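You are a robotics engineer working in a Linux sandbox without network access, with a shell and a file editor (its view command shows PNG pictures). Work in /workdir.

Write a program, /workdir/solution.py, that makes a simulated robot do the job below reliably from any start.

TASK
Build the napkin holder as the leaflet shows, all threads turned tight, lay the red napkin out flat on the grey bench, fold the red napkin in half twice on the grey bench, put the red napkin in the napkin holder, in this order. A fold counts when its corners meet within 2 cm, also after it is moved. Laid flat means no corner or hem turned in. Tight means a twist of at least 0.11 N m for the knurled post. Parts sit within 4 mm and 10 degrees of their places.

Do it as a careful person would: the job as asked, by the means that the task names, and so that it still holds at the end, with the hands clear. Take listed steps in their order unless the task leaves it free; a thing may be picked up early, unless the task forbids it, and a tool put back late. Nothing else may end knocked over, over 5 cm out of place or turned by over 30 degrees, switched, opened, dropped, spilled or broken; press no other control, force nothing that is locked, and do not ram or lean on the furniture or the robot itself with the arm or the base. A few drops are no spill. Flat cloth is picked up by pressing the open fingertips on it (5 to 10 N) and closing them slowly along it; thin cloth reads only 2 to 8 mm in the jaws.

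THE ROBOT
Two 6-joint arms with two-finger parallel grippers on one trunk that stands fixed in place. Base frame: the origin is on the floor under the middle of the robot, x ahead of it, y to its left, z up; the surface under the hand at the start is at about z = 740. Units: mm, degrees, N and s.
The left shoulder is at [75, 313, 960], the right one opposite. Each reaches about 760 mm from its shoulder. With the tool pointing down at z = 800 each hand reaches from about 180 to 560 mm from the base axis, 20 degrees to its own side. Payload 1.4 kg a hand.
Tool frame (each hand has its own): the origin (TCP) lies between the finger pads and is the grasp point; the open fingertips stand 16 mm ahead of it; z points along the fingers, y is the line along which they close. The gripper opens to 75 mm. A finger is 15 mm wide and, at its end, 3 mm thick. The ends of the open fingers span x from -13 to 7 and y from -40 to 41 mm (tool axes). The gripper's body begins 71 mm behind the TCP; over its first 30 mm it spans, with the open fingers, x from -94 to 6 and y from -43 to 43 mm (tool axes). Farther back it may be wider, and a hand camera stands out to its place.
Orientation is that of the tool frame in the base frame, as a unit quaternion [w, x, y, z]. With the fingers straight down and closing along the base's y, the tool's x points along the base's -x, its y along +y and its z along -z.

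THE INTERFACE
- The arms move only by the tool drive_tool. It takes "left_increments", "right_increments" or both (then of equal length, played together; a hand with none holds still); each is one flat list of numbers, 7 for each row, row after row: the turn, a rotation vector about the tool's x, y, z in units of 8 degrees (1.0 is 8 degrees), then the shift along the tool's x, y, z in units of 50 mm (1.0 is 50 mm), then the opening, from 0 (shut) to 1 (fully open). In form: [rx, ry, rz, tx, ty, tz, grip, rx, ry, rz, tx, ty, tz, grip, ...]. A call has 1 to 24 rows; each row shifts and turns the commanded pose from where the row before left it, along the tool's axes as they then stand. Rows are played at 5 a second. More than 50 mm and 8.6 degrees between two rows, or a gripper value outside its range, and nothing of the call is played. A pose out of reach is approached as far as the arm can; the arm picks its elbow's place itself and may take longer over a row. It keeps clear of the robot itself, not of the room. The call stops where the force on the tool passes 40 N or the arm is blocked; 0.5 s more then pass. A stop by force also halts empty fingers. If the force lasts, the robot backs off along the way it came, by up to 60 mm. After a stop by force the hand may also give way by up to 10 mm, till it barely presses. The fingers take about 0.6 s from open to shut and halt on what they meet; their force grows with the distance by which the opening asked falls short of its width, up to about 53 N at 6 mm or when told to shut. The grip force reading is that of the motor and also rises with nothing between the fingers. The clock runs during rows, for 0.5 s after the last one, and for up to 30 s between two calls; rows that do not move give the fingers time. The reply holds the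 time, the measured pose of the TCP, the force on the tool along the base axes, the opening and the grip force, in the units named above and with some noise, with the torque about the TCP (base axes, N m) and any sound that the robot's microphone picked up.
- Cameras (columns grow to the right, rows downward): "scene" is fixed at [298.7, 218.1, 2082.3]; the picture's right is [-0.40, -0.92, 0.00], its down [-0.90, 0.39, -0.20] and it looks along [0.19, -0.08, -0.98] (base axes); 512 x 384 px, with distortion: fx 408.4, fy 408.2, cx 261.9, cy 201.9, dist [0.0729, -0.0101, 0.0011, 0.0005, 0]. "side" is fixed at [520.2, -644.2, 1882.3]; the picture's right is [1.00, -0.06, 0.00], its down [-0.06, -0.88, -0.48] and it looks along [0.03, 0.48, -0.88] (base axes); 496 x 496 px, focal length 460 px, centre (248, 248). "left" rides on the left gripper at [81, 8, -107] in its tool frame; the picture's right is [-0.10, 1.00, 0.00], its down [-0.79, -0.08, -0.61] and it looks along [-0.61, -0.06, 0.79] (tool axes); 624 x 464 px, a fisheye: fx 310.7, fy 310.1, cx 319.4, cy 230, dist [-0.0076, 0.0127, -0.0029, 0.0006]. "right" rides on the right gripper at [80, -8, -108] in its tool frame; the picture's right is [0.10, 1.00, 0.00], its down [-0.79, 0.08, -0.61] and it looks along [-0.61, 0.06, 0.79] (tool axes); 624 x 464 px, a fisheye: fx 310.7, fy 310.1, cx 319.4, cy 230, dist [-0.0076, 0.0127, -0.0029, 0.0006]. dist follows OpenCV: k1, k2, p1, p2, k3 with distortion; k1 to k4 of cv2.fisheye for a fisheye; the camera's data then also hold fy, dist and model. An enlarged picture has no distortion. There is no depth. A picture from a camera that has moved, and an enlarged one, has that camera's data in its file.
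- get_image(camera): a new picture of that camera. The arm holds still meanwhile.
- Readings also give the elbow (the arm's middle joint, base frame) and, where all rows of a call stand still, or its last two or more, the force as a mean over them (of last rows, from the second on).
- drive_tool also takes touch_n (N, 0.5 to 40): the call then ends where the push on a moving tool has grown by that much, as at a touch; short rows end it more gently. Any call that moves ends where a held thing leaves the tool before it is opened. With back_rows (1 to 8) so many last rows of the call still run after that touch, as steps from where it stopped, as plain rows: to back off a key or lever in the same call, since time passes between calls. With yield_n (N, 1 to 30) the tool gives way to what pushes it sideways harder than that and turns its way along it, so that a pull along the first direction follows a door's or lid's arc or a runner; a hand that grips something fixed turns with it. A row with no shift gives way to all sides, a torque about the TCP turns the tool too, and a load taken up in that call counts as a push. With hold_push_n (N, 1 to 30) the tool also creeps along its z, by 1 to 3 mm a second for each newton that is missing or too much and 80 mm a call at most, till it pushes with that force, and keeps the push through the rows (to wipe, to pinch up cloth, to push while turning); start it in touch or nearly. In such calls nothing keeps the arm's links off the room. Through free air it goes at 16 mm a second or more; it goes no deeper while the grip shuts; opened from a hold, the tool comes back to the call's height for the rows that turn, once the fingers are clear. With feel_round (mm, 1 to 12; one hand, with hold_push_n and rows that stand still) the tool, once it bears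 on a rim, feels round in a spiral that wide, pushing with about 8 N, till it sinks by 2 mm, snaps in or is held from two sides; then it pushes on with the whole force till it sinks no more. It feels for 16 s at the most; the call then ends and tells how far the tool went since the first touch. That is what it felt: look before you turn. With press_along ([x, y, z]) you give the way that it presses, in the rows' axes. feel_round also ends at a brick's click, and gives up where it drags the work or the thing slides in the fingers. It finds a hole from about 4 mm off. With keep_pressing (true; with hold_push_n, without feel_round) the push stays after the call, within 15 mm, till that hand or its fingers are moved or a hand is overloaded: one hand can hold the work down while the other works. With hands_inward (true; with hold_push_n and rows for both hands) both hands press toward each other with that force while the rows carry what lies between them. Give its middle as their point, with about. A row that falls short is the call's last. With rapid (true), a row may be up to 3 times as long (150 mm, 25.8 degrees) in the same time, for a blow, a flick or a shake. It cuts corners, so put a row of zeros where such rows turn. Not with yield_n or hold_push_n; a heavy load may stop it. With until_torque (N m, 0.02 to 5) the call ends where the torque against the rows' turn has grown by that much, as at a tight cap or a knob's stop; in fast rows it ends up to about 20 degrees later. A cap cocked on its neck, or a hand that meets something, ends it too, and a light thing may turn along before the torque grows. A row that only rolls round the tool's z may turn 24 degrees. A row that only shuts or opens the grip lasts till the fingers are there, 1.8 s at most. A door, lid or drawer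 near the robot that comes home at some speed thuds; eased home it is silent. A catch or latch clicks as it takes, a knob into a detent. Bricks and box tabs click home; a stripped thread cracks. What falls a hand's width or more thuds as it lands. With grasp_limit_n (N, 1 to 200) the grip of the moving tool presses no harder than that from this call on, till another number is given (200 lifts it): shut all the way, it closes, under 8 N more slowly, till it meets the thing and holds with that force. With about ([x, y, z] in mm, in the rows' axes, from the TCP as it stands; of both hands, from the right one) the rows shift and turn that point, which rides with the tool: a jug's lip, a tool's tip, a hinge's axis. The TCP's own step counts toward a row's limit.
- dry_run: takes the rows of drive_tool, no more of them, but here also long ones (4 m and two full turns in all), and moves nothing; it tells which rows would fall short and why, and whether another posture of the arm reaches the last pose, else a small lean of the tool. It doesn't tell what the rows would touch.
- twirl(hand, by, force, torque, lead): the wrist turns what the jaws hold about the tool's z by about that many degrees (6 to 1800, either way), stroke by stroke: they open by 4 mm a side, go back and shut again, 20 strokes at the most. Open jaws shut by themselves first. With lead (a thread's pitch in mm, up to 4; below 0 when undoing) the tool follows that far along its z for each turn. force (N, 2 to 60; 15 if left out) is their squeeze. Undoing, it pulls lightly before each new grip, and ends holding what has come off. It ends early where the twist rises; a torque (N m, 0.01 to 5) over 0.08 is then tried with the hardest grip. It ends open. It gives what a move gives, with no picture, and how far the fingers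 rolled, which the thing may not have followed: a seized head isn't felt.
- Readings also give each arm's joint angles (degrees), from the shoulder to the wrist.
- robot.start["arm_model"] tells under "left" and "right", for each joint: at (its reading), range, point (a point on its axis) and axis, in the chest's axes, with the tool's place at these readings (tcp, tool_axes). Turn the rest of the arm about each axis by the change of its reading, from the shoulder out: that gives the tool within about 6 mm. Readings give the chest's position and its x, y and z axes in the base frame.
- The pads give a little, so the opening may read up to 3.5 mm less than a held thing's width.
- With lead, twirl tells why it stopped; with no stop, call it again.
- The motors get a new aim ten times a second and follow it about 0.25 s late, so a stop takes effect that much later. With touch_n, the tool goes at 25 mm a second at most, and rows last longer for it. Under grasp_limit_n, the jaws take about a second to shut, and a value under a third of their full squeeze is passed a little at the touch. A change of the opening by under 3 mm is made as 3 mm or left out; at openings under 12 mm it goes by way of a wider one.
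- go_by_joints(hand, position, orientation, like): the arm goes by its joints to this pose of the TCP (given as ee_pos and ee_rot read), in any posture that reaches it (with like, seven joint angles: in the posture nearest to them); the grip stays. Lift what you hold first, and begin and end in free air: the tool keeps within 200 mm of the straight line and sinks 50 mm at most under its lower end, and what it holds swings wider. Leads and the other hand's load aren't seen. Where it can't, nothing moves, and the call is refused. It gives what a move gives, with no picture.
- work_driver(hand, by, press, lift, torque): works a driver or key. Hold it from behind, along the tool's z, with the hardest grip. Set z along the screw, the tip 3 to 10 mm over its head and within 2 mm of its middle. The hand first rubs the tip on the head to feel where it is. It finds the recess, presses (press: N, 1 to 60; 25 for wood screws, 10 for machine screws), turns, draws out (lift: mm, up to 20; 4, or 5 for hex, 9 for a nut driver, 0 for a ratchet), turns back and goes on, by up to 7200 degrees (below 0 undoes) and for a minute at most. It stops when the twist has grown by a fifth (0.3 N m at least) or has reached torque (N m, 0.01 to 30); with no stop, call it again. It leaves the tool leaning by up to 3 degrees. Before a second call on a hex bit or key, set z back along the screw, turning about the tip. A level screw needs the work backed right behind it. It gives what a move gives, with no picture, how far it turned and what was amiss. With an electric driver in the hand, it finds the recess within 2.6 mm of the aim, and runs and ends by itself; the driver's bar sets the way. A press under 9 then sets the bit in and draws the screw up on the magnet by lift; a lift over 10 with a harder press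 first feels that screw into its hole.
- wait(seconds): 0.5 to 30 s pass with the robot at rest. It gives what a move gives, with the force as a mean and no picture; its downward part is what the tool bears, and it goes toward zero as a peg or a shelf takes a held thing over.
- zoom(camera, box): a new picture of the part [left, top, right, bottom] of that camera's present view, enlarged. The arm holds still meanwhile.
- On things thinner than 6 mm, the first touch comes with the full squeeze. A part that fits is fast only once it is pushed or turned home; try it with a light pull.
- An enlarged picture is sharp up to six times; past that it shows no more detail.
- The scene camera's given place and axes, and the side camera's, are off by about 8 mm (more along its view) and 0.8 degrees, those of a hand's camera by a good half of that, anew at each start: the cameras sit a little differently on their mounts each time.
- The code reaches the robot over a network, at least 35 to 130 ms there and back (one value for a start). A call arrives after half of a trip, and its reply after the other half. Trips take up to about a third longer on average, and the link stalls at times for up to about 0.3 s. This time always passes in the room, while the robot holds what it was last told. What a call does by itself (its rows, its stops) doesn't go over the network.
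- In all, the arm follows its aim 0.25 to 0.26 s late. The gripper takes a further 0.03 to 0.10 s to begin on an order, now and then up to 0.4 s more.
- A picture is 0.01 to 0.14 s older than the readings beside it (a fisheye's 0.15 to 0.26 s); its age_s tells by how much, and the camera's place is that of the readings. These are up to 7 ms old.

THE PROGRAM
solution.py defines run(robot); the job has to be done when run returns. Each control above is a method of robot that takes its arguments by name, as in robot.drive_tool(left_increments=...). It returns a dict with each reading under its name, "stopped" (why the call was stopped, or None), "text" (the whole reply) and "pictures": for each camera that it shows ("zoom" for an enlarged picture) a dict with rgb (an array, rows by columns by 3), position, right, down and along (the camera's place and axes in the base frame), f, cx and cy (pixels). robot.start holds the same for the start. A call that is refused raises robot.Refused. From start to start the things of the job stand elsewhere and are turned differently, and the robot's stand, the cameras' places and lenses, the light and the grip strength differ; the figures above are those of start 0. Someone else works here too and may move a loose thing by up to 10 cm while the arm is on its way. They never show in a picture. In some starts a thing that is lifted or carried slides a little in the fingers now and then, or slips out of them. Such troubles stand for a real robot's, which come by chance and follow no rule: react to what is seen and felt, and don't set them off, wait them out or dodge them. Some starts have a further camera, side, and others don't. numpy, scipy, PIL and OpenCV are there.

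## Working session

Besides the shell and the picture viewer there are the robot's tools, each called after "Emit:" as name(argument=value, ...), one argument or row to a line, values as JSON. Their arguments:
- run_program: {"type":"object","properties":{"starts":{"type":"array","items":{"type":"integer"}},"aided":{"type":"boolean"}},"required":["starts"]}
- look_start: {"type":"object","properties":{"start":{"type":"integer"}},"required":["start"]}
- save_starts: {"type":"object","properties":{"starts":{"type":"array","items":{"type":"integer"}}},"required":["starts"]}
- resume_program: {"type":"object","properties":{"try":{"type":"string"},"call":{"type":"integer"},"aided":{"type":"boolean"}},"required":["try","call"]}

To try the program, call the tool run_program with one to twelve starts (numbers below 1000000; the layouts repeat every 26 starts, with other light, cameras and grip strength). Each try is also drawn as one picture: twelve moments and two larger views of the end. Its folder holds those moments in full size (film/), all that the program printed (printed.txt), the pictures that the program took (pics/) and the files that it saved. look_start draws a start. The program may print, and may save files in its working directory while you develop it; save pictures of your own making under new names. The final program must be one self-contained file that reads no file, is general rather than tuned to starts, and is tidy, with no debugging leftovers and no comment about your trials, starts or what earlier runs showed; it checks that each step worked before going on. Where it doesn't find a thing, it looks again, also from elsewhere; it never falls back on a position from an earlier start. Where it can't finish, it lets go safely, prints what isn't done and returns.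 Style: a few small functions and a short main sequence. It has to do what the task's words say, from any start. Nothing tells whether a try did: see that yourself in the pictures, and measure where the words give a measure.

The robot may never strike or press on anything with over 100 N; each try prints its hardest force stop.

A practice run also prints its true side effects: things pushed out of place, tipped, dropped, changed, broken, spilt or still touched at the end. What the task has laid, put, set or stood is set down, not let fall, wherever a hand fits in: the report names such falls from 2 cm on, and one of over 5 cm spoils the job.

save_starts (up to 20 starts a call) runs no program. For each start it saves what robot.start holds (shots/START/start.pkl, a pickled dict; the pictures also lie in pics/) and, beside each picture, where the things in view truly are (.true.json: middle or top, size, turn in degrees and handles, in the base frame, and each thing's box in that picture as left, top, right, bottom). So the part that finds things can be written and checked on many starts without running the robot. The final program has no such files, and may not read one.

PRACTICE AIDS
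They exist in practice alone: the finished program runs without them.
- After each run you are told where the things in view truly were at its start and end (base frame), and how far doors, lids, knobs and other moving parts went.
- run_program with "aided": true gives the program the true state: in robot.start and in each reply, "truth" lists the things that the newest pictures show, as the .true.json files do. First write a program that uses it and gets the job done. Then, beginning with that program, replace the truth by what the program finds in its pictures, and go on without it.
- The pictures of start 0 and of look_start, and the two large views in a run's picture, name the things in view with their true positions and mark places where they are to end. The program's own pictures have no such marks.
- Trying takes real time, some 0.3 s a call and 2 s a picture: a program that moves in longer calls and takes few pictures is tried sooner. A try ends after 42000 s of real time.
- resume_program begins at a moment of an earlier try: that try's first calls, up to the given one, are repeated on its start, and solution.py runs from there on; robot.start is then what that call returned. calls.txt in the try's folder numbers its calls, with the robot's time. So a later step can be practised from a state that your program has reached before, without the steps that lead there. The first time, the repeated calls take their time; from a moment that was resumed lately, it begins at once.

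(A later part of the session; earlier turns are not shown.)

```bash
cd /workdir/dev && cat > tr.py <<'EOF'
# tr.py RUN_start first last : fingertip, width, force per call
from util import *
import re,sys
np.set_printoptions(precision=1,suppress=True,linewidth=200)
run,a,b=sys.argv[1],int(sys.argv[2]),int(sys.argv[3])
C=calls(run); k=max(int(x) for x in re.findall(r'call (\d+)\]',open(f'/workdir/runs/{run}/log.txt').read()) if int(x)<=a)
room=ck(run,k); rig=room.rig
for i in range(a,b+1):
    nm,arg,r=C[i]
    if 'left_ee_pos' not in r or nm in('get_image','zoom'): continue
    s=f'{i} {nm[:5]} {[len(v)//7 for v in arg.values() if isinstance(v,list)][:1]}'
    for h in rig.hands:
        h.update(r); s+=f' | {carry(h.pose,FINGERTIPS)} w{h.width} g{h.squeeze:.0f} F{h.force.round()}'
    t=[t for t in r.get('truth',[]) if t['name']=='red napkin']
    print(s,'STOP' if r['stopped'] else '', r.get('heard') or '')
EOF
../py tr.py 155_start81 658 668; grep -n "call" ../runs/155_start107/log.txt | grep n28; ../py tr.py 155_start89 277 286; grep -E "checkpoint (n3[5-8]|relay|lay)" ../runs/155_start55/log.txt | tail -22 | head -12
```

```text
660 drive [1] | [321.7 191.6 757.4] w30.2 g0 F[ 1. -0.  0.] | [327.7  39.4 757.9] w29.6 g0 F[-4. -7.  9.]  
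661 drive [1] | [323.2 192.5 755.8] w30.2 g0 F[-0. -0. -1.] | [328.4  40.1 757.4] w29.6 g0 F[-7. -8. 12.]  
662 drive [1] | [323.1 192.4 755.8] w30.2 g0 F[-1. -0.  1.] | [328.8  40.2 757.2] w29.6 g0 F[-11. -12.  17.]  
664 drive [5] | [323.2 191.7 754.6] w30.0 g0 F[-6.  3. 16.] | [328.4  40.1 755.8] w29.4 g0 F[-11. -11.  24.]  
665 drive [7] | [322.9 193.2 752.6] w14.1 g0 F[ 2. -0. -1.] | [327.4  41.  755.2] w19.7 g0 F[-2.  0.  1.] STOP 
666 drive [4] | [328.9 194.6 753.7] w0.0 g38 F[ 1.  0. -3.] | [336.2  59.5 752.1] w1.9 g50 F[-1.  0. -1.] STOP 
316:[checkpoint n28: call 669]
317:n28 open 0.51 share 0.51 size [190. 382.]: sim 1064 real 3106 call 669
279 drive [1] | [329.2 184.6 755.2] w30.4 g0 F[-5.  4.  8.] | [322.8  26.1 757.8] w30.3 g0 F[-0.  0.  1.]  
280 drive [1] | [330.  184.6 754.6] w30.4 g1 F[-9.  8. 14.] | [323.6  25.2 757.4] w30.3 g0 F[-2.  1.  2.]  
281 drive [1] | [330.1 184.7 754.4] w30.4 g0 F[-11.   6.  14.] | [323.7  25.  757.1] w30.3 g0 F[-2.  2.  2.]  
283 drive [5] | [329.1 185.1 754.7] w30.3 g0 F[-2.  1.  4.] | [323.1  25.7 758.3] w30.3 g0 F[-1.  1.  0.] STOP 
284 drive [7] | [331.2 185.6 754.9] w26.5 g0 F[ 2. -2. -1.] | [322.5  24.9 755.8] w20.2 g0 F[ 0.  2. -1.] STOP 
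285 drive [4] | [346.2 176.7 749.4] w1.5 g51 F[0. 1. 2.] | [334.7  25.2 756.6] w3.6 g16 F[-1. -1.  4.]  
286 wait [] | [346.2 176.7 749.4] w1.5 g51 F[-0.  1.  1.] | [334.7  25.2 756.7] w3.6 g16 F[-1. -1.  4.]  
[checkpoint lay the napkin out flat: call 1105]
[checkpoint lay the napkin out flat: call 1112]
[checkpoint lay the napkin out flat: call 1119]
[checkpoint lay the napkin out flat: call 1126]
[checkpoint lay the napkin out flat: call 1133]
[checkpoint lay the napkin out flat: call 1140]
[checkpoint lay the napkin out flat: call 1147]
[checkpoint lay the napkin out flat: call 1154]
[checkpoint lay the napkin out flat: call 1161]
[checkpoint lay the napkin out flat: call 1168]
[checkpoint lay the napkin out flat: call 1176]
[checkpoint lay the napkin out flat: call 1183]
```

```bash
cd /workdir/dev && ../py tr.py 155_start107 673 690; grep "checkpoint n08" ../runs/155_start55/log.txt; n=$(grep "checkpoint n08" ../runs/155_start55/log.txt | grep -o "[0-9]*\]" | tr -d ']'); ../py tr.py 155_start55 $((n+5)) $((n+20)); n=$(grep "checkpoint n37" ../runs/155_start55/log.txt | grep -o "[0-9]*\]" | tr -d ']'); echo; ../py tr.py 155_start55 $((n+10)) $((n+34))
```

```text
673 drive [2] | [293.3 231.8 755. ] w30.0 g0 F[-1.  0.  3.] | [ 297.4 -127.   759.8] w29.4 g0 F[-1.  0.  2.]  
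674 drive [1] | [294.9 229.9 755.8] w30.0 g0 F[-1. -0. -4.] | [ 297.4 -126.2  757.4] w29.4 g0 F[-1. -0.  1.]  
677 drive [1] | [295.4 229.4 754.8] w30.0 g0 F[0. 0. 3.] | [ 298.5 -125.2  754.2] w29.4 g0 F[-3. -4.  4.]  
678 drive [1] | [295.3 229.3 752.5] w30.0 g0 F[-0. -0.  3.] | [ 297.8 -124.1  754.6] w29.4 g0 F[-1. -2.  2.]  
679 drive [1] | [294.5 229.6 752.6] w30.0 g0 F[-0.  0.  0.] | [ 297.5 -124.3  754.4] w29.4 g0 F[-1. -3.  6.]  
681 drive [5] | [294.4 230.  751.2] w29.7 g0 F[-4.  0. 13.] | [ 298.2 -124.7  754.1] w29.4 g0 F[-5.  3. 14.]  
682 drive [7] | [299.9 230.1 745.8] w0.0 g38 F[0. 1. 3.] | [ 306.1 -123.9  748.3] w0.0 g34 F[-0. -0.  3.]  
685 drive [1] | [299.5 228.7 746.2] w0.0 g38 F[-1.  0. -2.] | [ 308.  -125.9  753.4] w0.0 g35 F[ 0.  1. -2.]  
686 drive [4] | [287.7 230.6 772.2] w42.4 g0 F[ 3. -3. -4.] | [ 294.4 -124.2  780.3] w42.4 g0 F[ 3.  3. -3.]  
687 drive [18] | [200.8 470.8 958.5] w42.4 g0 F[-0. -1. -0.] | [ 294.3 -124.2  780.2] w42.4 g0 F[ 1.  1. -1.]  
688 drive [18] | [200.8 470.5 958.7] w42.4 g0 F[ 1. -0. -1.] | [ 201.7 -472.1  963.8] w42.4 g0 F[ 0. -0.  0.]  
[checkpoint n08: call 186]
191 drive [1] | [295.3 234.4 756.7] w30.2 g0 F[-2.  2.  3.] | [ 298.8 -119.   758. ] w29.5 g0 F[-1. -4.  3.]  
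194 drive [1] | [296.7 235.3 753.7] w30.2 g0 F[-1. -0.  2.] | [ 298.3 -117.   754.6] w29.5 g0 F[-1. -1.  2.]  
195 drive [1] | [296.7 235.3 753.7] w30.2 g0 F[-1.  1.  1.] | [ 300.9 -113.4  754.2] w29.5 g0 F[-0. -0.  0.]  
196 drive [1] | [296.7 235.3 753.7] w30.2 g0 F[-1. -0.  2.] | [ 300.1 -114.8  753.7] w29.5 g0 F[1. 2. 0.]  
198 drive [5] | [296.7 235.  748.9] w30.1 g0 F[-5. -1.  8.] | [ 300.4 -114.5  753. ] w29.3 g0 F[-3. -2. 12.]  
199 drive [7] | [304.1 235.4 744. ] w0.0 g38 F[-0.  0.  1.] | [ 306.7 -114.2  748.2] w0.0 g36 F[-1.  0.  2.]  
202 drive [1] | [303.8 235.7 748.2] w0.0 g38 F[-0.  2.  0.] | [ 306.6 -115.6  749.8] w0.0 g36 F[ 0.  3. -4.]  
203 drive [4] | [291.7 234.2 773.4] w41.6 g0 F[ 4. -2. -4.] | [ 294.1 -118.4  777.4] w42.1 g0 F[ 3.  2. -4.]  
204 drive [18] | [201.5 470.8 963.3] w41.6 g0 F[-3. -2. -3.] | [ 293.9 -118.7  777.3] w42.1 g0 F[ 1.  1. -0.]  
205 drive [19] | [201.7 471.  963.4] w41.6 g0 F[-0.  0. -1.] | [ 199.  -470.2  961.8] w42.1 g0 F[-0.  0. -1.]  

744 drive [5] | [301.  229.6 748.8] w29.5 g0 F[-2. -0.  8.] | [ 304.5 -119.8  752.7] w29.7 g0 F[-5. -2. 12.]  
745 drive [7] | [309.5 227.2 745. ] w0.0 g38 F[ 1. -0.  3.] | [ 313.2 -119.8  749.2] w1.8 g50 F[1. 1. 1.]  
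748 drive [1] | [308.7 227.5 748.3] w0.0 g38 F[-0.  0. -2.] | [ 313.6 -120.2  751.9] w1.8 g50 F[ 1.  0. -2.]  
749 drive [18] | [202.9 469.9 962.1] w0.0 g38 F[ 1.  0. -1.] | [ 313.4 -120.1  751.8] w1.8 g50 F[ 1.  1. -2.]  
750 drive [19] | [203.  470.  962.2] w0.0 g39 F[ 0. -0. -0.] | [ 196.6 -470.4  959.3] w1.6 g50 F[-1.  0. -0.]  
752 drive [4] | [202.7 469.7 992.4] w41.9 g0 F[-4. -4. -5.] | [ 197.1 -468.9  990.7] w41.8 g0 F[-2.  1. -4.]  
753 drive [3] | [202.1 469.3 964.5] w41.9 g0 F[1. 1. 1.] | [ 196.9 -470.2  990.3] w41.8 g0 F[ 1. -0.  0.]  
754 drive [3] | [202.  469.3 964.5] w41.9 g0 F[0. 0. 2.] | [ 196.5 -469.9  962.9] w41.8 g0 F[ 0. -1.  1.]  
759 drive [4] | [203.2 469.7 992.5] w41.9 g0 F[-4. -4. -4.] | [ 196.8 -470.2  991.3] w41.8 g0 F[-1.  1. -2.]  
760 drive [3] | [202. 470. 964.] w41.9 g0 F[2. 1. 0.] | [ 197.1 -470.6  991.1] w41.8 g0 F[-0.  0. -1.]  
761 drive [3] | [201.9 470.  964. ] w41.9 g0 F[1. 0. 0.] | [ 196.1 -470.8  963.2] w41.8 g0 F[ 0. -0.  1.]  
766 drive [4] | [202.8 470.5 992.8] w41.9 g0 F[-1. -1. -3.] | [ 196.1 -470.   990.9] w41.8 g0 F[-2.  2. -3.]  
767 drive [3] | [202.6 470.1 965.1] w41.9 g0 F[-1.  0.  1.] | [ 196.  -470.7  990.8] w41.8 g0 F[ 0.  0. -1.]  
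768 drive [3] | [202.5 470.1 965.1] w41.9 g0 F[1. 0. 1.] | [ 195.4 -470.8  963.8] w41.8 g0 F[ 1. -1.  1.]  
```

```bash
cd /workdir/dev && cat sync.py | head -30; cat > floors.py <<'EOF'
from util import *
from sync import light
import re,sys,glob
np.set_printoptions(precision=0,suppress=True,linewidth=220)
for d in sorted(glob.glob(f'/workdir/runs/{sys.argv[1]}_start*')):
    run=d.split('/')[-1]; C=[c for c in light(run) if c[0]=='drive_tool']; k=int(re.findall(r'call (\d+)\]',open(d+'/log.txt').read())[-1]); room=ck(run,k)
    for h in room.rig.hands:
        out=[]
        for i in range(1,len(C)-1):
            a,b=(np.reshape(C[j][1].get(h.name+'_increments',[]),(-1,7)) for j in (i,i+1))
            if len(a)==5 and len(b)>5 and a[0,6]>0.43 and b[-1,6]==0:
                h.update(C[i-1][2]); f=h.force[2]; p=carry(h.pose,FINGERTIPS); h.update(C[i][2]); q=carry(h.pose,FINGERTIPS); out.append((f,p[2],q[2],h.force[2],norm((q-p)[:2])))
        o=np.array(out); print(run,h.name,len(o),'F before',np.percentile(o[:,0],(50,90,100)),'z hover',np.median(o[:,1]).round(),'z pressed',np.percentile(o[:,2],(0,10,50,90,100))-740,'F',np.percentile(o[:,3],(0,10,50,90,100)),'slip',np.percentile(o[:,4],(50,90)))
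EOF
../py floors.py 155
```

```text
# replay commands: compare hypotheses of what the robot does to the commanded pose when a call falls short or stops
from util import *
import re,sys,glob
def step(T,row): return T@pose(row[3:6]*50,Rotation.from_rotvec(row[:3]*8,degrees=True).as_matrix())
def light(run):
    f=open(f'/workdir/runs/{run}/calls.pkl','rb'); out=[]
    while True:
        try: n,a,r=pickle.load(f)
        except EOFError: return out
        r.pop('pictures',0); out.append((n,a,r))
def extra(r): return [l for l in r['text'].split('\n') if not re.match(r'(time|left_|right_|chest|left joints allow|right joints allow|stops so|heard)',l)]
if __name__=='__main__':
    run,a0,a1=sys.argv[1],int(sys.argv[2]),int(sys.argv[3]); C=light(run); cmd={h:readpose(C[0][2],h) for h in('left','right')}
    for i,(n,a,r) in enumerate(C[:a1]):
        if n!='drive_tool': continue
        hs=[h for h in cmd if h+'_increments' in a]
        for h in hs:
            for row in np.reshape(a[h+'_increments'],(-1,7)): cmd[h]=step(cmd[h],row)
        if i>=a0: print(i,{h[0]:len(a[h+'_increments'])//7 for h in hs},[np.round(apart(cmd[h],readpose(r,h)),1) for h in cmd],[e[:130] for e in extra(r)])
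        if r['stopped'] or 'hand out of reach' in r['text']:
            for h in hs: cmd[h]=readpose(r,h)
155_start106 left 18 F before [-1.  1.  2.] z hover 746.0 z pressed [-1. -0.  2.  4.  5.] F [11. 13. 15. 18. 20.] slip [1. 2.]
155_start106 right 18 F before [1. 4. 5.] z hover 749.0 z pressed [2. 3. 5. 6. 7.] F [14. 15. 17. 19. 20.] slip [2. 2.]
155_start107 left 22 F before [0. 1. 1.] z hover 747.0 z pressed [1. 1. 2. 3. 4.] F [12. 13. 14. 16. 17.] slip [1. 2.]
155_start107 right 20 F before [1. 3. 4.] z hover 748.0 z pressed [3. 3. 5. 7. 8.] F [15. 15. 16. 20. 22.] slip [1. 2.]
155_start115 left 20 F before [0. 1. 2.] z hover 748.0 z pressed [-2. -0.  1.  2.  2.] F [11. 12. 14. 16. 16.] slip [2. 2.]
155_start115 right 18 F before [2. 4. 4.] z hover 749.0 z pressed [3. 4. 5. 7. 7.] F [15. 16. 17. 19. 19.] slip [1. 2.]
155_start132 left 18 F before [-0.  1.  1.] z hover 747.0 z pressed [-1. -1.  2.  3.  5.] F [ 9. 11. 14. 16. 17.] slip [1. 2.]
155_start132 right 19 F before [3. 6. 8.] z hover 750.0 z pressed [ 3.  3.  6. 10. 12.] F [14. 16. 18. 23. 24.] slip [2. 2.]
155_start133 left 19 F before [0. 1. 1.] z hover 747.0 z pressed [1. 1. 3. 4. 4.] F [12. 14. 16. 18. 18.] slip [1. 2.]
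155_start133 right 20 F before [2. 4. 5.] z hover 749.0 z pressed [3. 4. 6. 8. 9.] F [16. 16. 18. 21. 22.] slip [1. 2.]
155_start141 left 20 F before [0. 1. 2.] z hover 747.0 z pressed [-2. -1.  1.  3.  4.] F [12. 13. 15. 16. 16.] slip [1. 2.]
155_start141 right 18 F before [0. 1. 2.] z hover 748.0 z pressed [2. 2. 4. 5. 6.] F [14. 14. 16. 18. 19.] slip [1. 2.]
155_start54 left 20 F before [0. 2. 2.] z hover 746.0 z pressed [-2. -0.  2.  4.  5.] F [11. 12. 15. 21. 22.] slip [1. 2.]
155_start54 right 19 F before [2. 5. 6.] z hover 748.0 z pressed [2. 3. 5. 6. 8.] F [16. 16. 19. 20. 23.] slip [1. 2.]
155_start55 left 10 F before [-0.  1.  1.] z hover 746.0 z pressed [-0. -0.  1.  2.  3.] F [12. 12. 15. 17. 17.] slip [2. 2.]
155_start55 right 12 F before [1. 3. 3.] z hover 748.0 z pressed [4. 4. 6. 7. 8.] F [14. 16. 17. 18. 19.] slip [1. 2.]
155_start63 left 20 F before [0. 1. 2.] z hover 748.0 z pressed [-1.  1.  2.  4.  4.] F [12. 13. 15. 16. 17.] slip [1. 2.]
155_start63 right 20 F before [2. 4. 6.] z hover 750.0 z pressed [ 4.  4.  5.  9. 17.] F [15. 15. 18. 21. 24.] slip [1. 2.]
155_start80 left 24 F before [0. 2. 2.] z hover 747.0 z pressed [0. 1. 3. 5. 5.] F [13. 14. 15. 20. 20.] slip [1. 2.]
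155_start80 right 18 F before [2. 5. 8.] z hover 752.0 z pressed [ 4.  5.  8. 10. 11.] F [15. 16. 19. 21. 23.] slip [2. 3.]
155_start81 left 18 F before [-0.  1.  2.] z hover 747.0 z pressed [1. 1. 3. 4. 6.] F [12. 13. 15. 17. 18.] slip [1. 2.]
155_start81 right 15 F before [1. 3. 5.] z hover 749.0 z pressed [3. 4. 6. 8. 9.] F [14. 16. 17. 19. 22.] slip [1. 2.]
155_start89 left 18 F before [0. 1. 3.] z hover 748.0 z pressed [-1. -0.  2.  4.  4.] F [12. 13. 15. 17. 18.] slip [1. 2.]
155_start89 right 19 F before [1. 2. 3.] z hover 749.0 z pressed [1. 2. 5. 6. 6.] F [14. 15. 16. 18. 20.] slip [1. 2.]
```

```bash
cd /workdir/dev && rm -f ../a.png && ../py pick.py 155 4 330 115/n06@ 106/n03@ 106/n07@ 106/n11@ 54/n35@ 54/n40@ 54/n44@ 54/n19@ 80/n13@ 106/n26@ 107/n13@ 107/n14@; grep -A14 "checkpoint n06" ../runs/155_start115/log.txt | cut -c1-130 | grep -v "^ST\|^\["; grep -B1 -A6 "pinched" ../runs/155_start115/log.txt | grep "pinched\|seen" | sed -n 14,30p
```

```text
n06 open 0.27 share 0.26 size [131. 440.]: sim 459 real 1502 call 265
   hold [ 575. -149.] [547. 153.] 0.0 0.54 305 5 False 30.56157602608524
   hold [546. -59.] [ 626. -282.] 0.0 0.0 294 20 False 64.77724070542183
   seen left [11 -3] 0.927112 0.82122802734375
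Trying again: a pinch did not take.
   t22 0.99
   t23 1.00
   pinched left tilt 3.0 width 0.0
   pinched left tilt 0.0 width 0.8
   pinched left tilt 1.5 width 0.0
   pinched left tilt 1.5 width 2.2
   pinched right tilt 1.5 width 2.8
   pinched left tilt 1.5 width 2.2
   pinched right tilt 1.5 width 2.2
   pinched left tilt 1.5 width 1.7
   pinched right tilt 1.5 width 1.7
   pinched left tilt 1.5 width 1.7
   pinched right tilt 1.5 width 0.0
   pinched right tilt 3.0 width 2.5
   seen right [-2 -3] 0.9700091 0.7850341796875
   pinched left tilt 1.5 width 2.2
   pinched right tilt 1.5 width 2.2
   seen left [-3 -1] 0.9752796 0.78326416015625
   pinched left tilt 1.5 width 1.7
```

View /workdir/a.png

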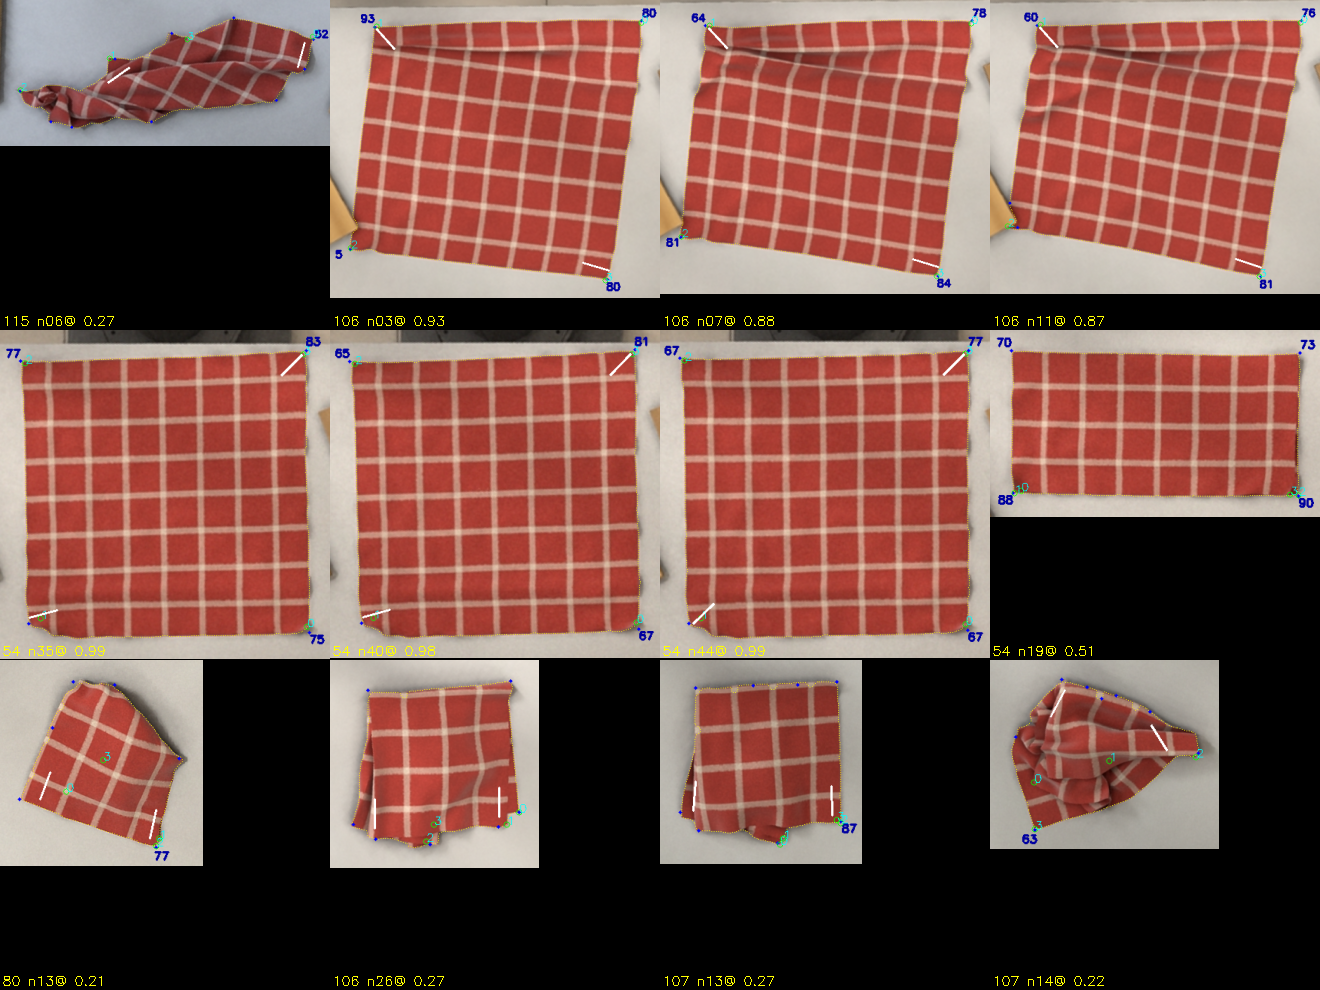

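```bash
cd /workdir && grep -n "def whims" -A6 src/*.py | cut -c1-200; grep -n "^def park" -A26 src/*.py | cut -c14-200; grep -n "^def travel" -A32 src/*.py | cut -c14-200; grep -n "def cl" -A14 dev/vc.py; grep -n "def ck\|def kept" -A8 dev/util.py; cat build.py
```

```text
src/c_plan.py:21:    def whims(self, shape):
src/c_plan.py-22-        """Random additions to the scores of plans, so that after mishaps other plans get their turn."""
src/c_plan.py-23-        return self.chance.normal(0, min(self.mishaps, 4), shape)
src/c_plan.py-24-
src/c_plan.py-25-    def fixtures(self):
src/c_plan.py-26-        """The bench, and walls that may stand beside and behind it."""
src/c_plan.py-27-        x, y = BENCH_SIZE / 2
:160:def park_pose(room, hand):
-161-    """A pose far to the hand's own side, clear of the walls."""
-162-    for y, yaw in ((470, 30), (470, 0), (445, 0), (420, 0), (395, 0), (370, 0)):
-163-        tool = shift(200, y * hand.side, 980) @ turn(Z, yaw * hand.side) @ DOWN
-164-        balls = place_balls(tool, hand_balls(JAW_SPAN))
-165-        if min((wall.distance(balls[:, :3]) - balls[:, 3]).min() for wall in room.fixtures()) > 20:
-166-            break
-167-    return tool
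-168-
-169-
:170:def park(room, *hands):
-171-    """Move hands out of the scene camera's way."""
-172-    for hand in hands:
-173-        if apart(hand.aim, park_pose(room, hand))[0] > 15:
-174-            travel(room, hand, park_pose(room, hand))
-175-
-176-
-177-def attitudes(tilts=(0, 15, 30, 45), step=15):
-178-    """Tool orientations that lean from straight down by the given angles."""
-179-    leans = [np.eye(4)] * (0 in tilts) + [turn(turn(Z, a)[:3, 0], t) for t in tilts if t for a in range(0, 360, 30)]
-180-    return np.array([lean @ turn(Z, yaw) @ DOWN for lean in leans for yaw in range(0, 360, step)])
-181-
-182-
-183-ATTITUDES = attitudes((0, 15, 30, 45, 60, 75))
-184-
-185-
-186-def lookouts(room, hand, point, distances, lowest=850.0, gaze=(-0.3, 0, 1)):
-187-    """Free, reachable tool poses whose camera has the point in the open part of its picture."""
-188-    tools = np.concatenate([ATTITUDES] * len(distances))
-189-    sight = np.repeat(distances, len(ATTITUDES))[:, None] * unit(gaze) + at(hand.mount)
-190-    tools[:, :3, 3] = point - np.einsum("nij,nj->ni", tools[:, :3, :3], sight)
-191-    tools = tools[(hand.slack(tools) > 5) & (tools[:, 2, 3] > lowest)]
-192-    return tools[room.clearance(hand, tools, JAW_SPAN if hand.part is None else None) > 25] if len(tools) else tools
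-193-
-194-
-195-def gaze_of(hand, tools, point):
-196-    return unit(point - (tools @ hand.mount)[..., :3, 3])
:132:def travel(room, hand, goal, opening=None):
-133-    """Move a hand through the air; where it is held up, it gives way and tries a wider one."""
-134-    hand.catch_up()
-135-    for margin in (12, 30, 50):
-136-        path = route(room, hand, goal, margin)
-137-        halted = hand.follow(path + path[-1:], opening)
-138-        if np.all(np.array(apart(hand.pose, goal)) < np.array((9, 2.2)) * (1 if margin == 12 else 1.6)):
-139-            return
-140-        if halted:
-141-            give_way(room, hand)
-142-        else:
-143-            hand.catch_up(0)
-144-    raise Mishap(f"the {hand.name} hand is blocked")
-145-
-146-
-147-def give_way(room, hand):
-148-    """Shift a hand a little, to where it has more room."""
-149-    def merit(tools):
-150-        return np.minimum(room.clearance(hand, tools), 10 * hand.slack(tools)).sum() + min(gap_to_partner(hand, tools[-1]), 80)
-151-
-152-    ways = unit(room.chance.normal(size=(40, 3)))
-153-    hand.follow(list(max(([moved(hand.aim, far * way) for far in (15, 30, 45)] for way in ways), key=merit)))
-154-
-155-
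-156-def rest_pose(hand):
-157-    return shift(290, 340 * hand.side, 960) @ DOWN
-158-
-159-
-160-def park_pose(room, hand):
-161-    """A pose far to the hand's own side, clear of the walls."""
-162-    for y, yaw in ((470, 30), (470, 0), (445, 0), (420, 0), (395, 0), (370, 0)):
-163-        tool = shift(200, y * hand.side, 980) @ turn(Z, yaw * hand.side) @ DOWN
-164-        balls = place_balls(tool, hand_balls(JAW_SPAN))
3:def cl(run,name):
4-    v=kept(run,name); low,high=v.on_level(box((0,v.size[0]-1),(0,v.size[1]-1),(0,))[:,:2],742).min(0)[:2],v.on_level(box((0,v.size[0]-1),(0,v.size[1]-1),(0,))[:,:2],742).max(0)[:2]
5-    c=Cloth(Plan(v,742,np.maximum(low,(120,-800)),np.minimum(high,(900,600)),1.0),v.grey); c.tc=(np.array(v.truth[0]['own_corners'])+v.off)[:,:2] if v.truth else []; c.open=v.truth[0]['lies_open'] if v.truth else 0
6-    c.marks=getattr(v,'marks',[])
7-    return c
8-def drawcloth(c,extra=(),scale=1.0,pad=40):
9-    im=c.plan.rgb.copy(); P=lambda p: tuple(int(round(v)) for v in c.plan.cells(p)[::-1])
10-    for p in c.outline[::3]: im[P(p)[::-1]]=(255,255,0)
11-    for t in c.tips:
12-        cv2.circle(im,P(t.place),2,(0,0,255),-1)
13-        if t.true>0.05: cv2.putText(im,'%d'%(t.true*100),P(t.place-14*unit(t.ways.sum(0))+[4,-10]),0,.5,(0,0,160),2)
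14-    for i,p in enumerate(extra): cv2.circle(im,P(p),4,(0,255,0),1); cv2.putText(im,str(i),P(p),0,.5,(0,255,255),1)
15-    for a,b in getattr(c,'marks',[]): cv2.line(im,P(a),P(b),(255,255,255),2)
16-    u=c.plan.cells(c.outline); a=np.maximum(u.min(0)-pad,0).astype(int); b=(u.max(0)+pad).astype(int)
17-    return cv2.resize(im[a[0]:b[0],a[1]:b[1]],None,fx=scale,fy=scale,interpolation=cv2.INTER_CUBIC)
60:def kept(run,name):
61-    v=object.__new__(View); v.__dict__=pickle.load(open(f'/workdir/runs/{run}/{name}.pk','rb')); v.tones={}; return v
62-def loadck(run,n):
63-    import lib
64-    class U(pickle.Unpickler):
65-        def persistent_load(s,i): return None if i=='robot' else getattr(lib,i[2:])
66-    return U(open(f'/workdir/runs/{run}/ck_{n}.pkl','rb')).load()[:2]
67-def drawcloth(c,extra=(),scale=1.0,pad=40):
68-    im=c.plan.rgb.copy(); P=lambda p: tuple(int(round(v)) for v in c.plan.cells(p)[::-1])
--
75:def ck(run,n):
76-    room=loadck(run,n)[0]
77-    for p in room.parts: p.kind={'post':POST,'rail':RAIL}.get(p.kind.name,PLATE)
78-    return room
"""build.py [test.py]: concatenate src/*.py (+ dev tail + test) into solution.py"""
import sys,glob
src=''.join(open(f).read() for f in sorted(glob.glob('/workdir/src/*.py')))
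open('/workdir/dev/lib.py','w').write(src)
if len(sys.argv)>1:
    src+=open('/workdir/dev/devtail.py').read()+'\n'+''.join(open(f).read()+'\n' for f in sys.argv[1:])
compile(src,'solution.py','exec')
open('/workdir/solution.py','w').write(src)
```

```bash
cd /workdir && cat > dev/f1s.py <<'EOF'
import re,glob,sys
for d in sorted(glob.glob(f'/workdir/runs/{sys.argv[1]}_start*')):
    t=open(d+'/log.txt').read()
    for m in re.finditer(r'STORY F\nST from (3\d\d) .*?ST laid[^\n]*',t,re.S):
        s=m[0]; h=re.search(r'ST hang([^\n]*)',s); l=s.split('ST laid')[1]
        if h: print(d.split('start')[1].rjust(3),m[1],' '.join(re.findall(r'miss (\S+)',s)).ljust(10),'|',re.sub(r' z.*stretch','',h[1]),'|',l)
EOF
python3 dev/f1s.py 155
```

```text
106 371 0.7 0.3    |   15 379 x  12    8   -0   -2 y 200 -172 -179  197 8.0 |    9 378 x 179  170  175  179 y 194 -177 -184  193 z  0   3  -1  -1
106 359 -1.3 0.3   |   33 375 x -13   19   13  -18 y 193  189 -181 -173 8.0 |   11 375 x 176  175  170  171 y 191  188 -184 -180 z -1   6   9  -1
107 374 0.8 0.8    |   20 379 x  -3    1   10   16 y 188 -189 -191  184 8.0 |    2 377 x 173  172  173  172 y 193 -184 -184  192 z -1  -1   0   0
107 360 3.0 2.8    |   22 376 x   7   10   -2  -13 y-191  177  185 -185 8.0 |    9 377 x 167  166  169  171 y-185  183  192 -183 z -1   3   3  -1
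107 363 -0.2 1.6   |    6 376 x -16    2    2  -17 y-188  186  188 -183 8.0 |    5 380 x 168  168  169  167 y-190  187  190 -185 z -1   5   1  -1
115 363 -2.3 -0.1  |   39 374 x  22  -17   11   21 y 194  194 -179 -166 8.0 |   16 377 x 173  168  168  163 y 190  189 -187 -177 z  2  -1   0  11
132 371 1.4 1.9    |   24 376 x  -3    2   14   19 y 188 -187 -188  180 8.0 |    8 377 x 173  177  176  173 y 195 -180 -182  187 z -1  -1  -1   0
132 369 3.6 1.9    |   27 373 x  17    9  -18   -1 y-174  196  196 -176 8.0 |   14 379 x 171  176  175  175 y-175  195  197 -182 z 11  -1  -1  -1
132 362 -2.5 0.7   |   16 373 x   9   -3    8    7 y 189  191 -182 -178 8.0 |    6 375 x 170  174  172  170 y 189  193 -182 -179 z  0  -1   0   1
133 365 -2.9 -1.3  |   18 376 x  -6    6    9   11 y 188 -187 -187  186 8.0 |    8 376 x 169  172  170  169 y 193 -183 -181  191 z -1  -1   0   7
133 371 2.6 7.9 1.5 |   24 372 x   7    3   -0  -16 y 191 -179 -181  187 8.0 |    6 372 x 166  160  159  167 y 187 -179 -185  186 z  2   1   2  -1
141 370 0.2 -0.4   |   27 378 x  12   -8  -16    9 y-184 -183  193  184 8.0 |   12 377 x 175  174  171  171 y-181 -181  196  185 z -1  -1  -1   3
141 363 -1.5 0.0   |   11 370 x   4   -0   -2   -6 y 185 -180 -182  188 8.0 |   12 376 x 174  167  172  174 y 186 -176 -184  192 z  0   6  -1  -1
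 54 371 -1.5 -0.7  |   23 378 x -17    1    9    6 y 198 -178 -179  196 8.0 |    3 378 x 170  173  174  172 y 192 -186 -185  190 z -1  -1  -1  -1
 54 364 1.4 0.4    |   41 376 x  27  -10   -4    4 y-164 -180  196  187 8.0 |   22 377 x 166  169  172  171 y-181 -190  187  176 z 19  -1  -1   9
 55 367 -0.3 -0.3  |   22 377 x  -6    6   22   15 y 193 -183 -183  190 8.0 |    4 375 x 169  172  172  168 y 196 -179 -178  194 z  0  -1  -1   3
 55 373 1.1 1.2    |   11 381 x  -5    3   13    3 y 193 -184 -188  187 8.0 |    8 380 x 171  173  174  172 y 194 -183 -186  186 z -1  -1   1   0
 55 364 1.3 -0.1   |   10 370 x   9   10    4    1 y-185 -183  185  184 8.0 |    6 369 x 169  168  169  173 y-187 -183  181  182 z -1   0   3  -1
 63 371 -1.9 -0.1  |   17 380 x  13   -2   -2   10 y-190 -184  190  183 8.0 |    7 377 x 175  175  168  169 y-185 -178  192  188 z -1  -1   4   9
 63 367 0.6 0.3    |   33 368 x   6  -11   21    7 y 183 -185 -185  183 8.0 |    6 374 x 170  178  178  171 y 191 -180 -183  188 z -1   4   9  -1
 80 371 0.5 -0.3   |   27 375 x -10    5   11   17 y 197 -178 -177  195 8.0 |    4 376 x 171  174  175  174 y 193 -183 -182  190 z -1  -1  -1  -1
 80 369 1.3 0.2    |   32 375 x  27   -4   -1    4 y-173 -173  201  195 8.0 |   11 377 x 172  175  170  171 y-180 -181  196  192 z 10  -1  -1   0
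 81 371 1.2 1.6    |   25 379 x -10    1   11   14 y 194 -182 -184  192 8.0 |    4 378 x 174  175  172  173 y 196 -181 -182  194 z -1  -1   1   0
 81 372 -3.1 2.5   |   18 381 x -22  -31   -1   12 y-190 -180  190  182 8.0 |   17 381 x 157  169  172  173 y-194 -186  187  178 z  8  -1  -1  -1
 81 360 -2.8 6.1   |   20 379 x  -3  -20  -12   -3 y 190 -181 -189  182 8.0 |   16 379 x 168  170  155  173 y 188 -185 -191  181 z  4  -1  -1   3
 89 365 1.5 1.4    |   25 376 x  -4   -0   10   19 y 188 -188 -182  181 8.0 |    8 376 x 174  173  172  174 y 189 -187 -180  182 z -1   0   3   0
 89 366 -0.9 1.5   |   23 376 x   2    5  -15    2 y-190  179  186 -187 8.0 |   12 376 x 176  168  172  175 y-184  184  192 -182 z  2   7  -1  -1
```

```bash
cd /workdir
./py - <<'EOF'
from sub import sub
H='h_handling.py'; I='i_napkin.py'
a=open('src/'+H).read(); i=a.index("        sweep(rig, {hand: [tool(hand, *self.bite[0], 8)]"); j=a.index("        stop = rig.drive(rows)")
a=a[:i]+'''        hovers = lambda: {hand: tool(hand, *self.bite[0], 10) for hand in paths}
        sweep(rig, {hand: [hover] for hand, hover in hovers().items()}, 20)
        rig.settle(hovers(), 2.0, 1)
        shifts = {hand: seen_shift(hand, cloth, self.grips[hand][1].place, shifts[hand]) for hand in paths}
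        rig.settle(hovers(), 1.3, 3)
        lags = {hand: at(hand.aim) - at(hover) for hand, hover in hovers().items()}
        rig.drive({hand: [(hand.pushing(moved(tool(hand, *self.bite[0], rise), lags[hand]), -force * Z, FINGERTIPS), hand.opening)
                          for rise, force in ((6, 0), (3, 0), (1, 1), (0, 3), (0, 4))] for hand in paths})
        watch_pinch(rig, 'before')
        floors = {hand: np.clip((carry(hand.pose, FINGERTIPS) - carry(tool(hand, *self.bite[0], 0), FINGERTIPS))[2], -4, 9) for hand in paths}
        print("   floors", [(carry(hand.pose, FINGERTIPS) - carry(tool(hand, *self.bite[0], 0), FINGERTIPS), hand.force.round()) for hand in paths])
        push = 2 * self.start[:3, 0] - 4 * Z
        rows = {hand: [(hand.pushing(moved(tool(hand, *step, floors[hand]), lags[hand]), push, FINGERTIPS), step[1]) for step in self.bite] for hand in paths}
'''+a[j:]
open('src/'+H,'w').write(a)
sub(H,'''[hand.width for hand in paths])
        watch_pinch(rig, 'shut')''','''[hand.width for hand in paths], [(carry(hand.pose, FINGERTIPS) - carry(tool(hand, *self.bite[-1], floors[hand]), FINGERTIPS), hand.force.round()) for hand in paths])
        watch_pinch(rig, 'shut')''')
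sub(H,'@ pose(-FINGERTIPS), 4 * Z)','@ pose(-FINGERTIPS), 8 * Z)')
sub(H,'moved(hand.aim, -6 * Z) for hand in pinches','moved(hand.aim, -9 * Z) for hand in pinches')
sub(H,'''        if any(hand.slack(moved(tool, shifts[hand])) < 0 for hand, tool in tools.items()):
            break
''','''        for hand, tool in tools.items():
            shifts[hand] = next((share * shifts[hand] for share in (1, 0.7, 0.4) if hand.slack(moved(tool, share * shifts[hand])) > 0), 0 * Z)
''')
sub('f_assemble.py','''        checkpoint(room, what)
    raise Failed''','''        checkpoint(room, what)
    if amiss:
        recover()
    raise Failed''')
sub(I,"fit = lays < 3 and","fit = lays < 2 and")
T='tests/lab1.py'
sub(T,"CAP = 3900","CAP = 2460")
sub(T,"[54, 55, 63, 80, 81, 89, 106, 107, 115, 132, 133, 141]","[54, 55, 80, 81, 106, 107, 132, 133, 158, 159, 184, 185]")
sub(T,'''        try: persist(room, 'tweak', lambda: (lambda c: plan_tweak(room, c, opened, (80, -80), *VARIANTS[v]).play(c) or True)(find_napkin(room)), lambda: let_go_and_look(room), 0)
        except Failed: let_go_and_look(room)
''','''        try: plan_tweak(room, cur['c'], opened, (80, -80), *VARIANTS[v]).play(cur['c'])
        except Failed as e: tell(f'[{str(e)[:20]}]'); let_go_and_look(room)
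''')
sub(T,'''        if i < 2 and b.max() > 3:
            opened = make(room, 'relay', plan_relay, opened, square_to(opened), FOLD_PULL).end[:2, 0]; measured()
''','''        if i < 2 and b.max() > 5:
            try: d = plan_relay(room, cur['c'], opened, square_to(opened), FOLD_PULL); d.play(cur['c']); opened = d.end[:2, 0]
            except Failed as e: tell(f'[{str(e)[:20]}]'); let_go_and_look(room)
            measured()
''')
sub(T,"        if i and b[2] > 5 and b.max() < 15: break","        if b[2] > 5 and b.max() < 15: break")
sub(T,"    expect(b.max() < 30, 'brim')","    expect(b.max() < 30 and b[2] > 4, 'brim')")
sub(T,"tell(f'FLAT{","Scoop.roll = (28.0, 16.0)[k // 2 % 2]; tell(f'roll{Scoop.roll:.0f} FLAT{")
EOF
cat > tests/fakefeed.py <<'EOF'
import sys; sys.path.insert(0, '/workdir/dev')
import fake as _fk
def surveyed(robot):
    room, _ = restore(robot, '152_start3', 167); robot._r.__init__(room); return room
def lies_still(*a): return True
def relocate_boards(*a): pass
def find_clutter(*a): pass
def off_middle(*a): return 1.0
def seen_shift(h, c, p, g): return g
_state = ['flat']
def find_napkin(room):
    park(room, *room.rig.hands); last = story[-1].rstrip('*') if story else ''
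    s = _state[0] = {'F': 'f1' if _state[0] == 'flat' else 'f2', 'w': 'w', 'T': 't', 'R': 's' if _state[0] in ('f2', 's') else 'f1', 'STOW': 's', 'u': 'flat', 'r': 'flat', 'H': 'flat'}.get(last, _state[0])
    run = '144_start3' if s in ('flat', 'f1') else '152_start3'
    v = room.rig.last_zoom = _fk.kept(run, s); v.hand = None; room.rig.robot.truth = v.truth; c = _fk.cl(run, s)
    if story.count('F') > 2: raise Stop()
    return Cloth(c.plan, v.grey)
EOF
cat > dev/labsmoke.py <<'EOF'
# labsmoke.py tests... : build with the fake feed, run, print the story, then build for real
import sys,os,subprocess,shutil
os.chdir('/workdir'); subprocess.run(['python3','build.py','tests/fakefeed.py',*sys.argv[2:]],check=True); src=open('solution.py').read()
subprocess.run(['python3','build.py',*sys.argv[2:]],check=True)
d=f'/tmp/000_start{sys.argv[1]}'; shutil.rmtree(d,ignore_errors=True); os.makedirs(d); os.chdir(d)
import types; m=types.ModuleType('sol'); sys.modules['sol']=m; exec(compile(src,'sol','exec'),m.__dict__)
f=object.__new__(m._fk.Fake); f.start=m._fk.shot(3); m.run(f); print(open('story.txt').read())
t=open('log.txt').read()
if 'Traceback' in t: print(t[t.index('Traceback'):][:1500])
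EOF
time ./py dev/labsmoke.py 54 tests/hooks.py tests/full0.py tests/lab0.py tests/lab1.py
cat > dev/unf.py <<'EOF'
from fake import *
for s,n in ((107,'n13'),(106,'n26'),(80,'n13'),(133,'n14'),(141,'n31'),(89,'n33'),(54,'n27')):
    run=f'155_start{s}'; k=int(re.search(rf'checkpoint {n}: call (\d+)',open(f'/workdir/runs/{run}/log.txt').read())[1]); room=setup(run,k); c=cl(run,n); d=plan_unfolding(room,c)
    print(s,n,c.centre.round(),c.rectangle()[1].round(),round(c.share*375**2/np.prod(c.rectangle()[1]),2),d and d.cost)
EOF
cd dev && ../py unf.py
```

```text
1:99 roll28 FLAT0 2:99 F 3:(5,8) b-0,-0,-1 A w 4:(6,10) b2,14,1 5:(6,10) T 6:(5,11) b3,12,1 st0 7:(5,11) F 8:<14> R 10:<17> R 12:<17> R 14:<17> u 16:99 roll28 FLAT1 17:99 F END | 1min

107 n13 [418.  98.] [209. 209.] 0.85 None
106 n26 [414. 105.] [209. 218.] 0.83 None
80 n13 [422.  64.] [182. 186.] 0.83 None
133 n14 [421.  98.] [225. 236.] 0.79 None
141 n31 [423.  90.] [232. 237.] 0.76 None
89 n33 [456.   1.] [199. 220.] 0.84 None
54 n27 [417.  88.] [222. 262.] 0.76 None
real	0m44.265s
user	0m38.590s
sys	0m0.650s
```

```bash
cd /workdir && ./py - <<'EOF'
I='src/i_napkin.py'
a=open(I).read(); i=a.index("    (outward, middle, length), (aside, _, half) = cloth.side(X[:2])"); j=a.index("def plan_spread")
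a=a[:i]+'''    outward, aside = cloth.side(X[:2])[0], cloth.side(Y[:2])[0]
    pinches = [[Pinch(cloth.corner(outward + way) - 36 * outward - 20 * way, -outward, opening=36, press=10)] for way in (aside, -aside)]
    drape = Drape(room, pinches, -outward, away(room), ROUGH_PULL, NAPKIN + 5).plan()
    return drape if drape.grips else None


'''+a[j:]
a=a.replace("corners = cloth.outline[[np.argmax(cloth.outline @ frame[:2, :2] @ signs) for signs in ((1, 1), (-1, -1), (1, -1), (-1, 1))]]","corners = np.array([cloth.corner(frame[:2, :2] @ signs) for signs in ((1, 1), (-1, -1), (1, -1), (-1, 1))])")
open(I,'w').write(a)
from sub import sub
sub('g_cloth.py','''    def edge(self, near''','''    def corner(self, way):
        return self.outline[np.argmax(self.outline @ way)]

    def edge(self, near''')
EOF
./py dev/labsmoke.py 81 tests/hooks.py tests/full0.py tests/lab0.py tests/lab1.py; cd dev && ../py unf.py; ls ../stop ../hot.py; grep -c fakefeed ../solution.py; grep -c "_fk" ../solution.py
```

```text
1:99 roll16 FLAT0 2:99 F 3:(5,8) b-0,-0,-1 D w 4:(6,10) b2,14,1 5:(6,10) T 6:(5,11) b3,12,1 st0 7:(5,11) F 8:<14> R 10:<17> R 12:<17> R 14:<17> u 16:99 roll28 FLAT1 17:99 F END | 1min

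107 n13 [418.  98.] [209. 209.] 0.85 18.151498385817433
106 n26 [414. 105.] [209. 218.] 0.83 20.70287369292567
80 n13 [422.  64.] [182. 186.] 0.83 22.56445034744123
133 n14 [421.  98.] [225. 236.] 0.79 18.127063608482025
141 n31 [423.  90.] [232. 237.] 0.76 18.675799900004083
89 n33 [456.   1.] [199. 220.] 0.84 17.793885601577912
54 n27 [417.  88.] [222. 262.] 0.76 18.623400640610456
0
0
ls: cannot access '../stop': No such file or directory
ls: cannot access '../hot.py': No such file or directory
```

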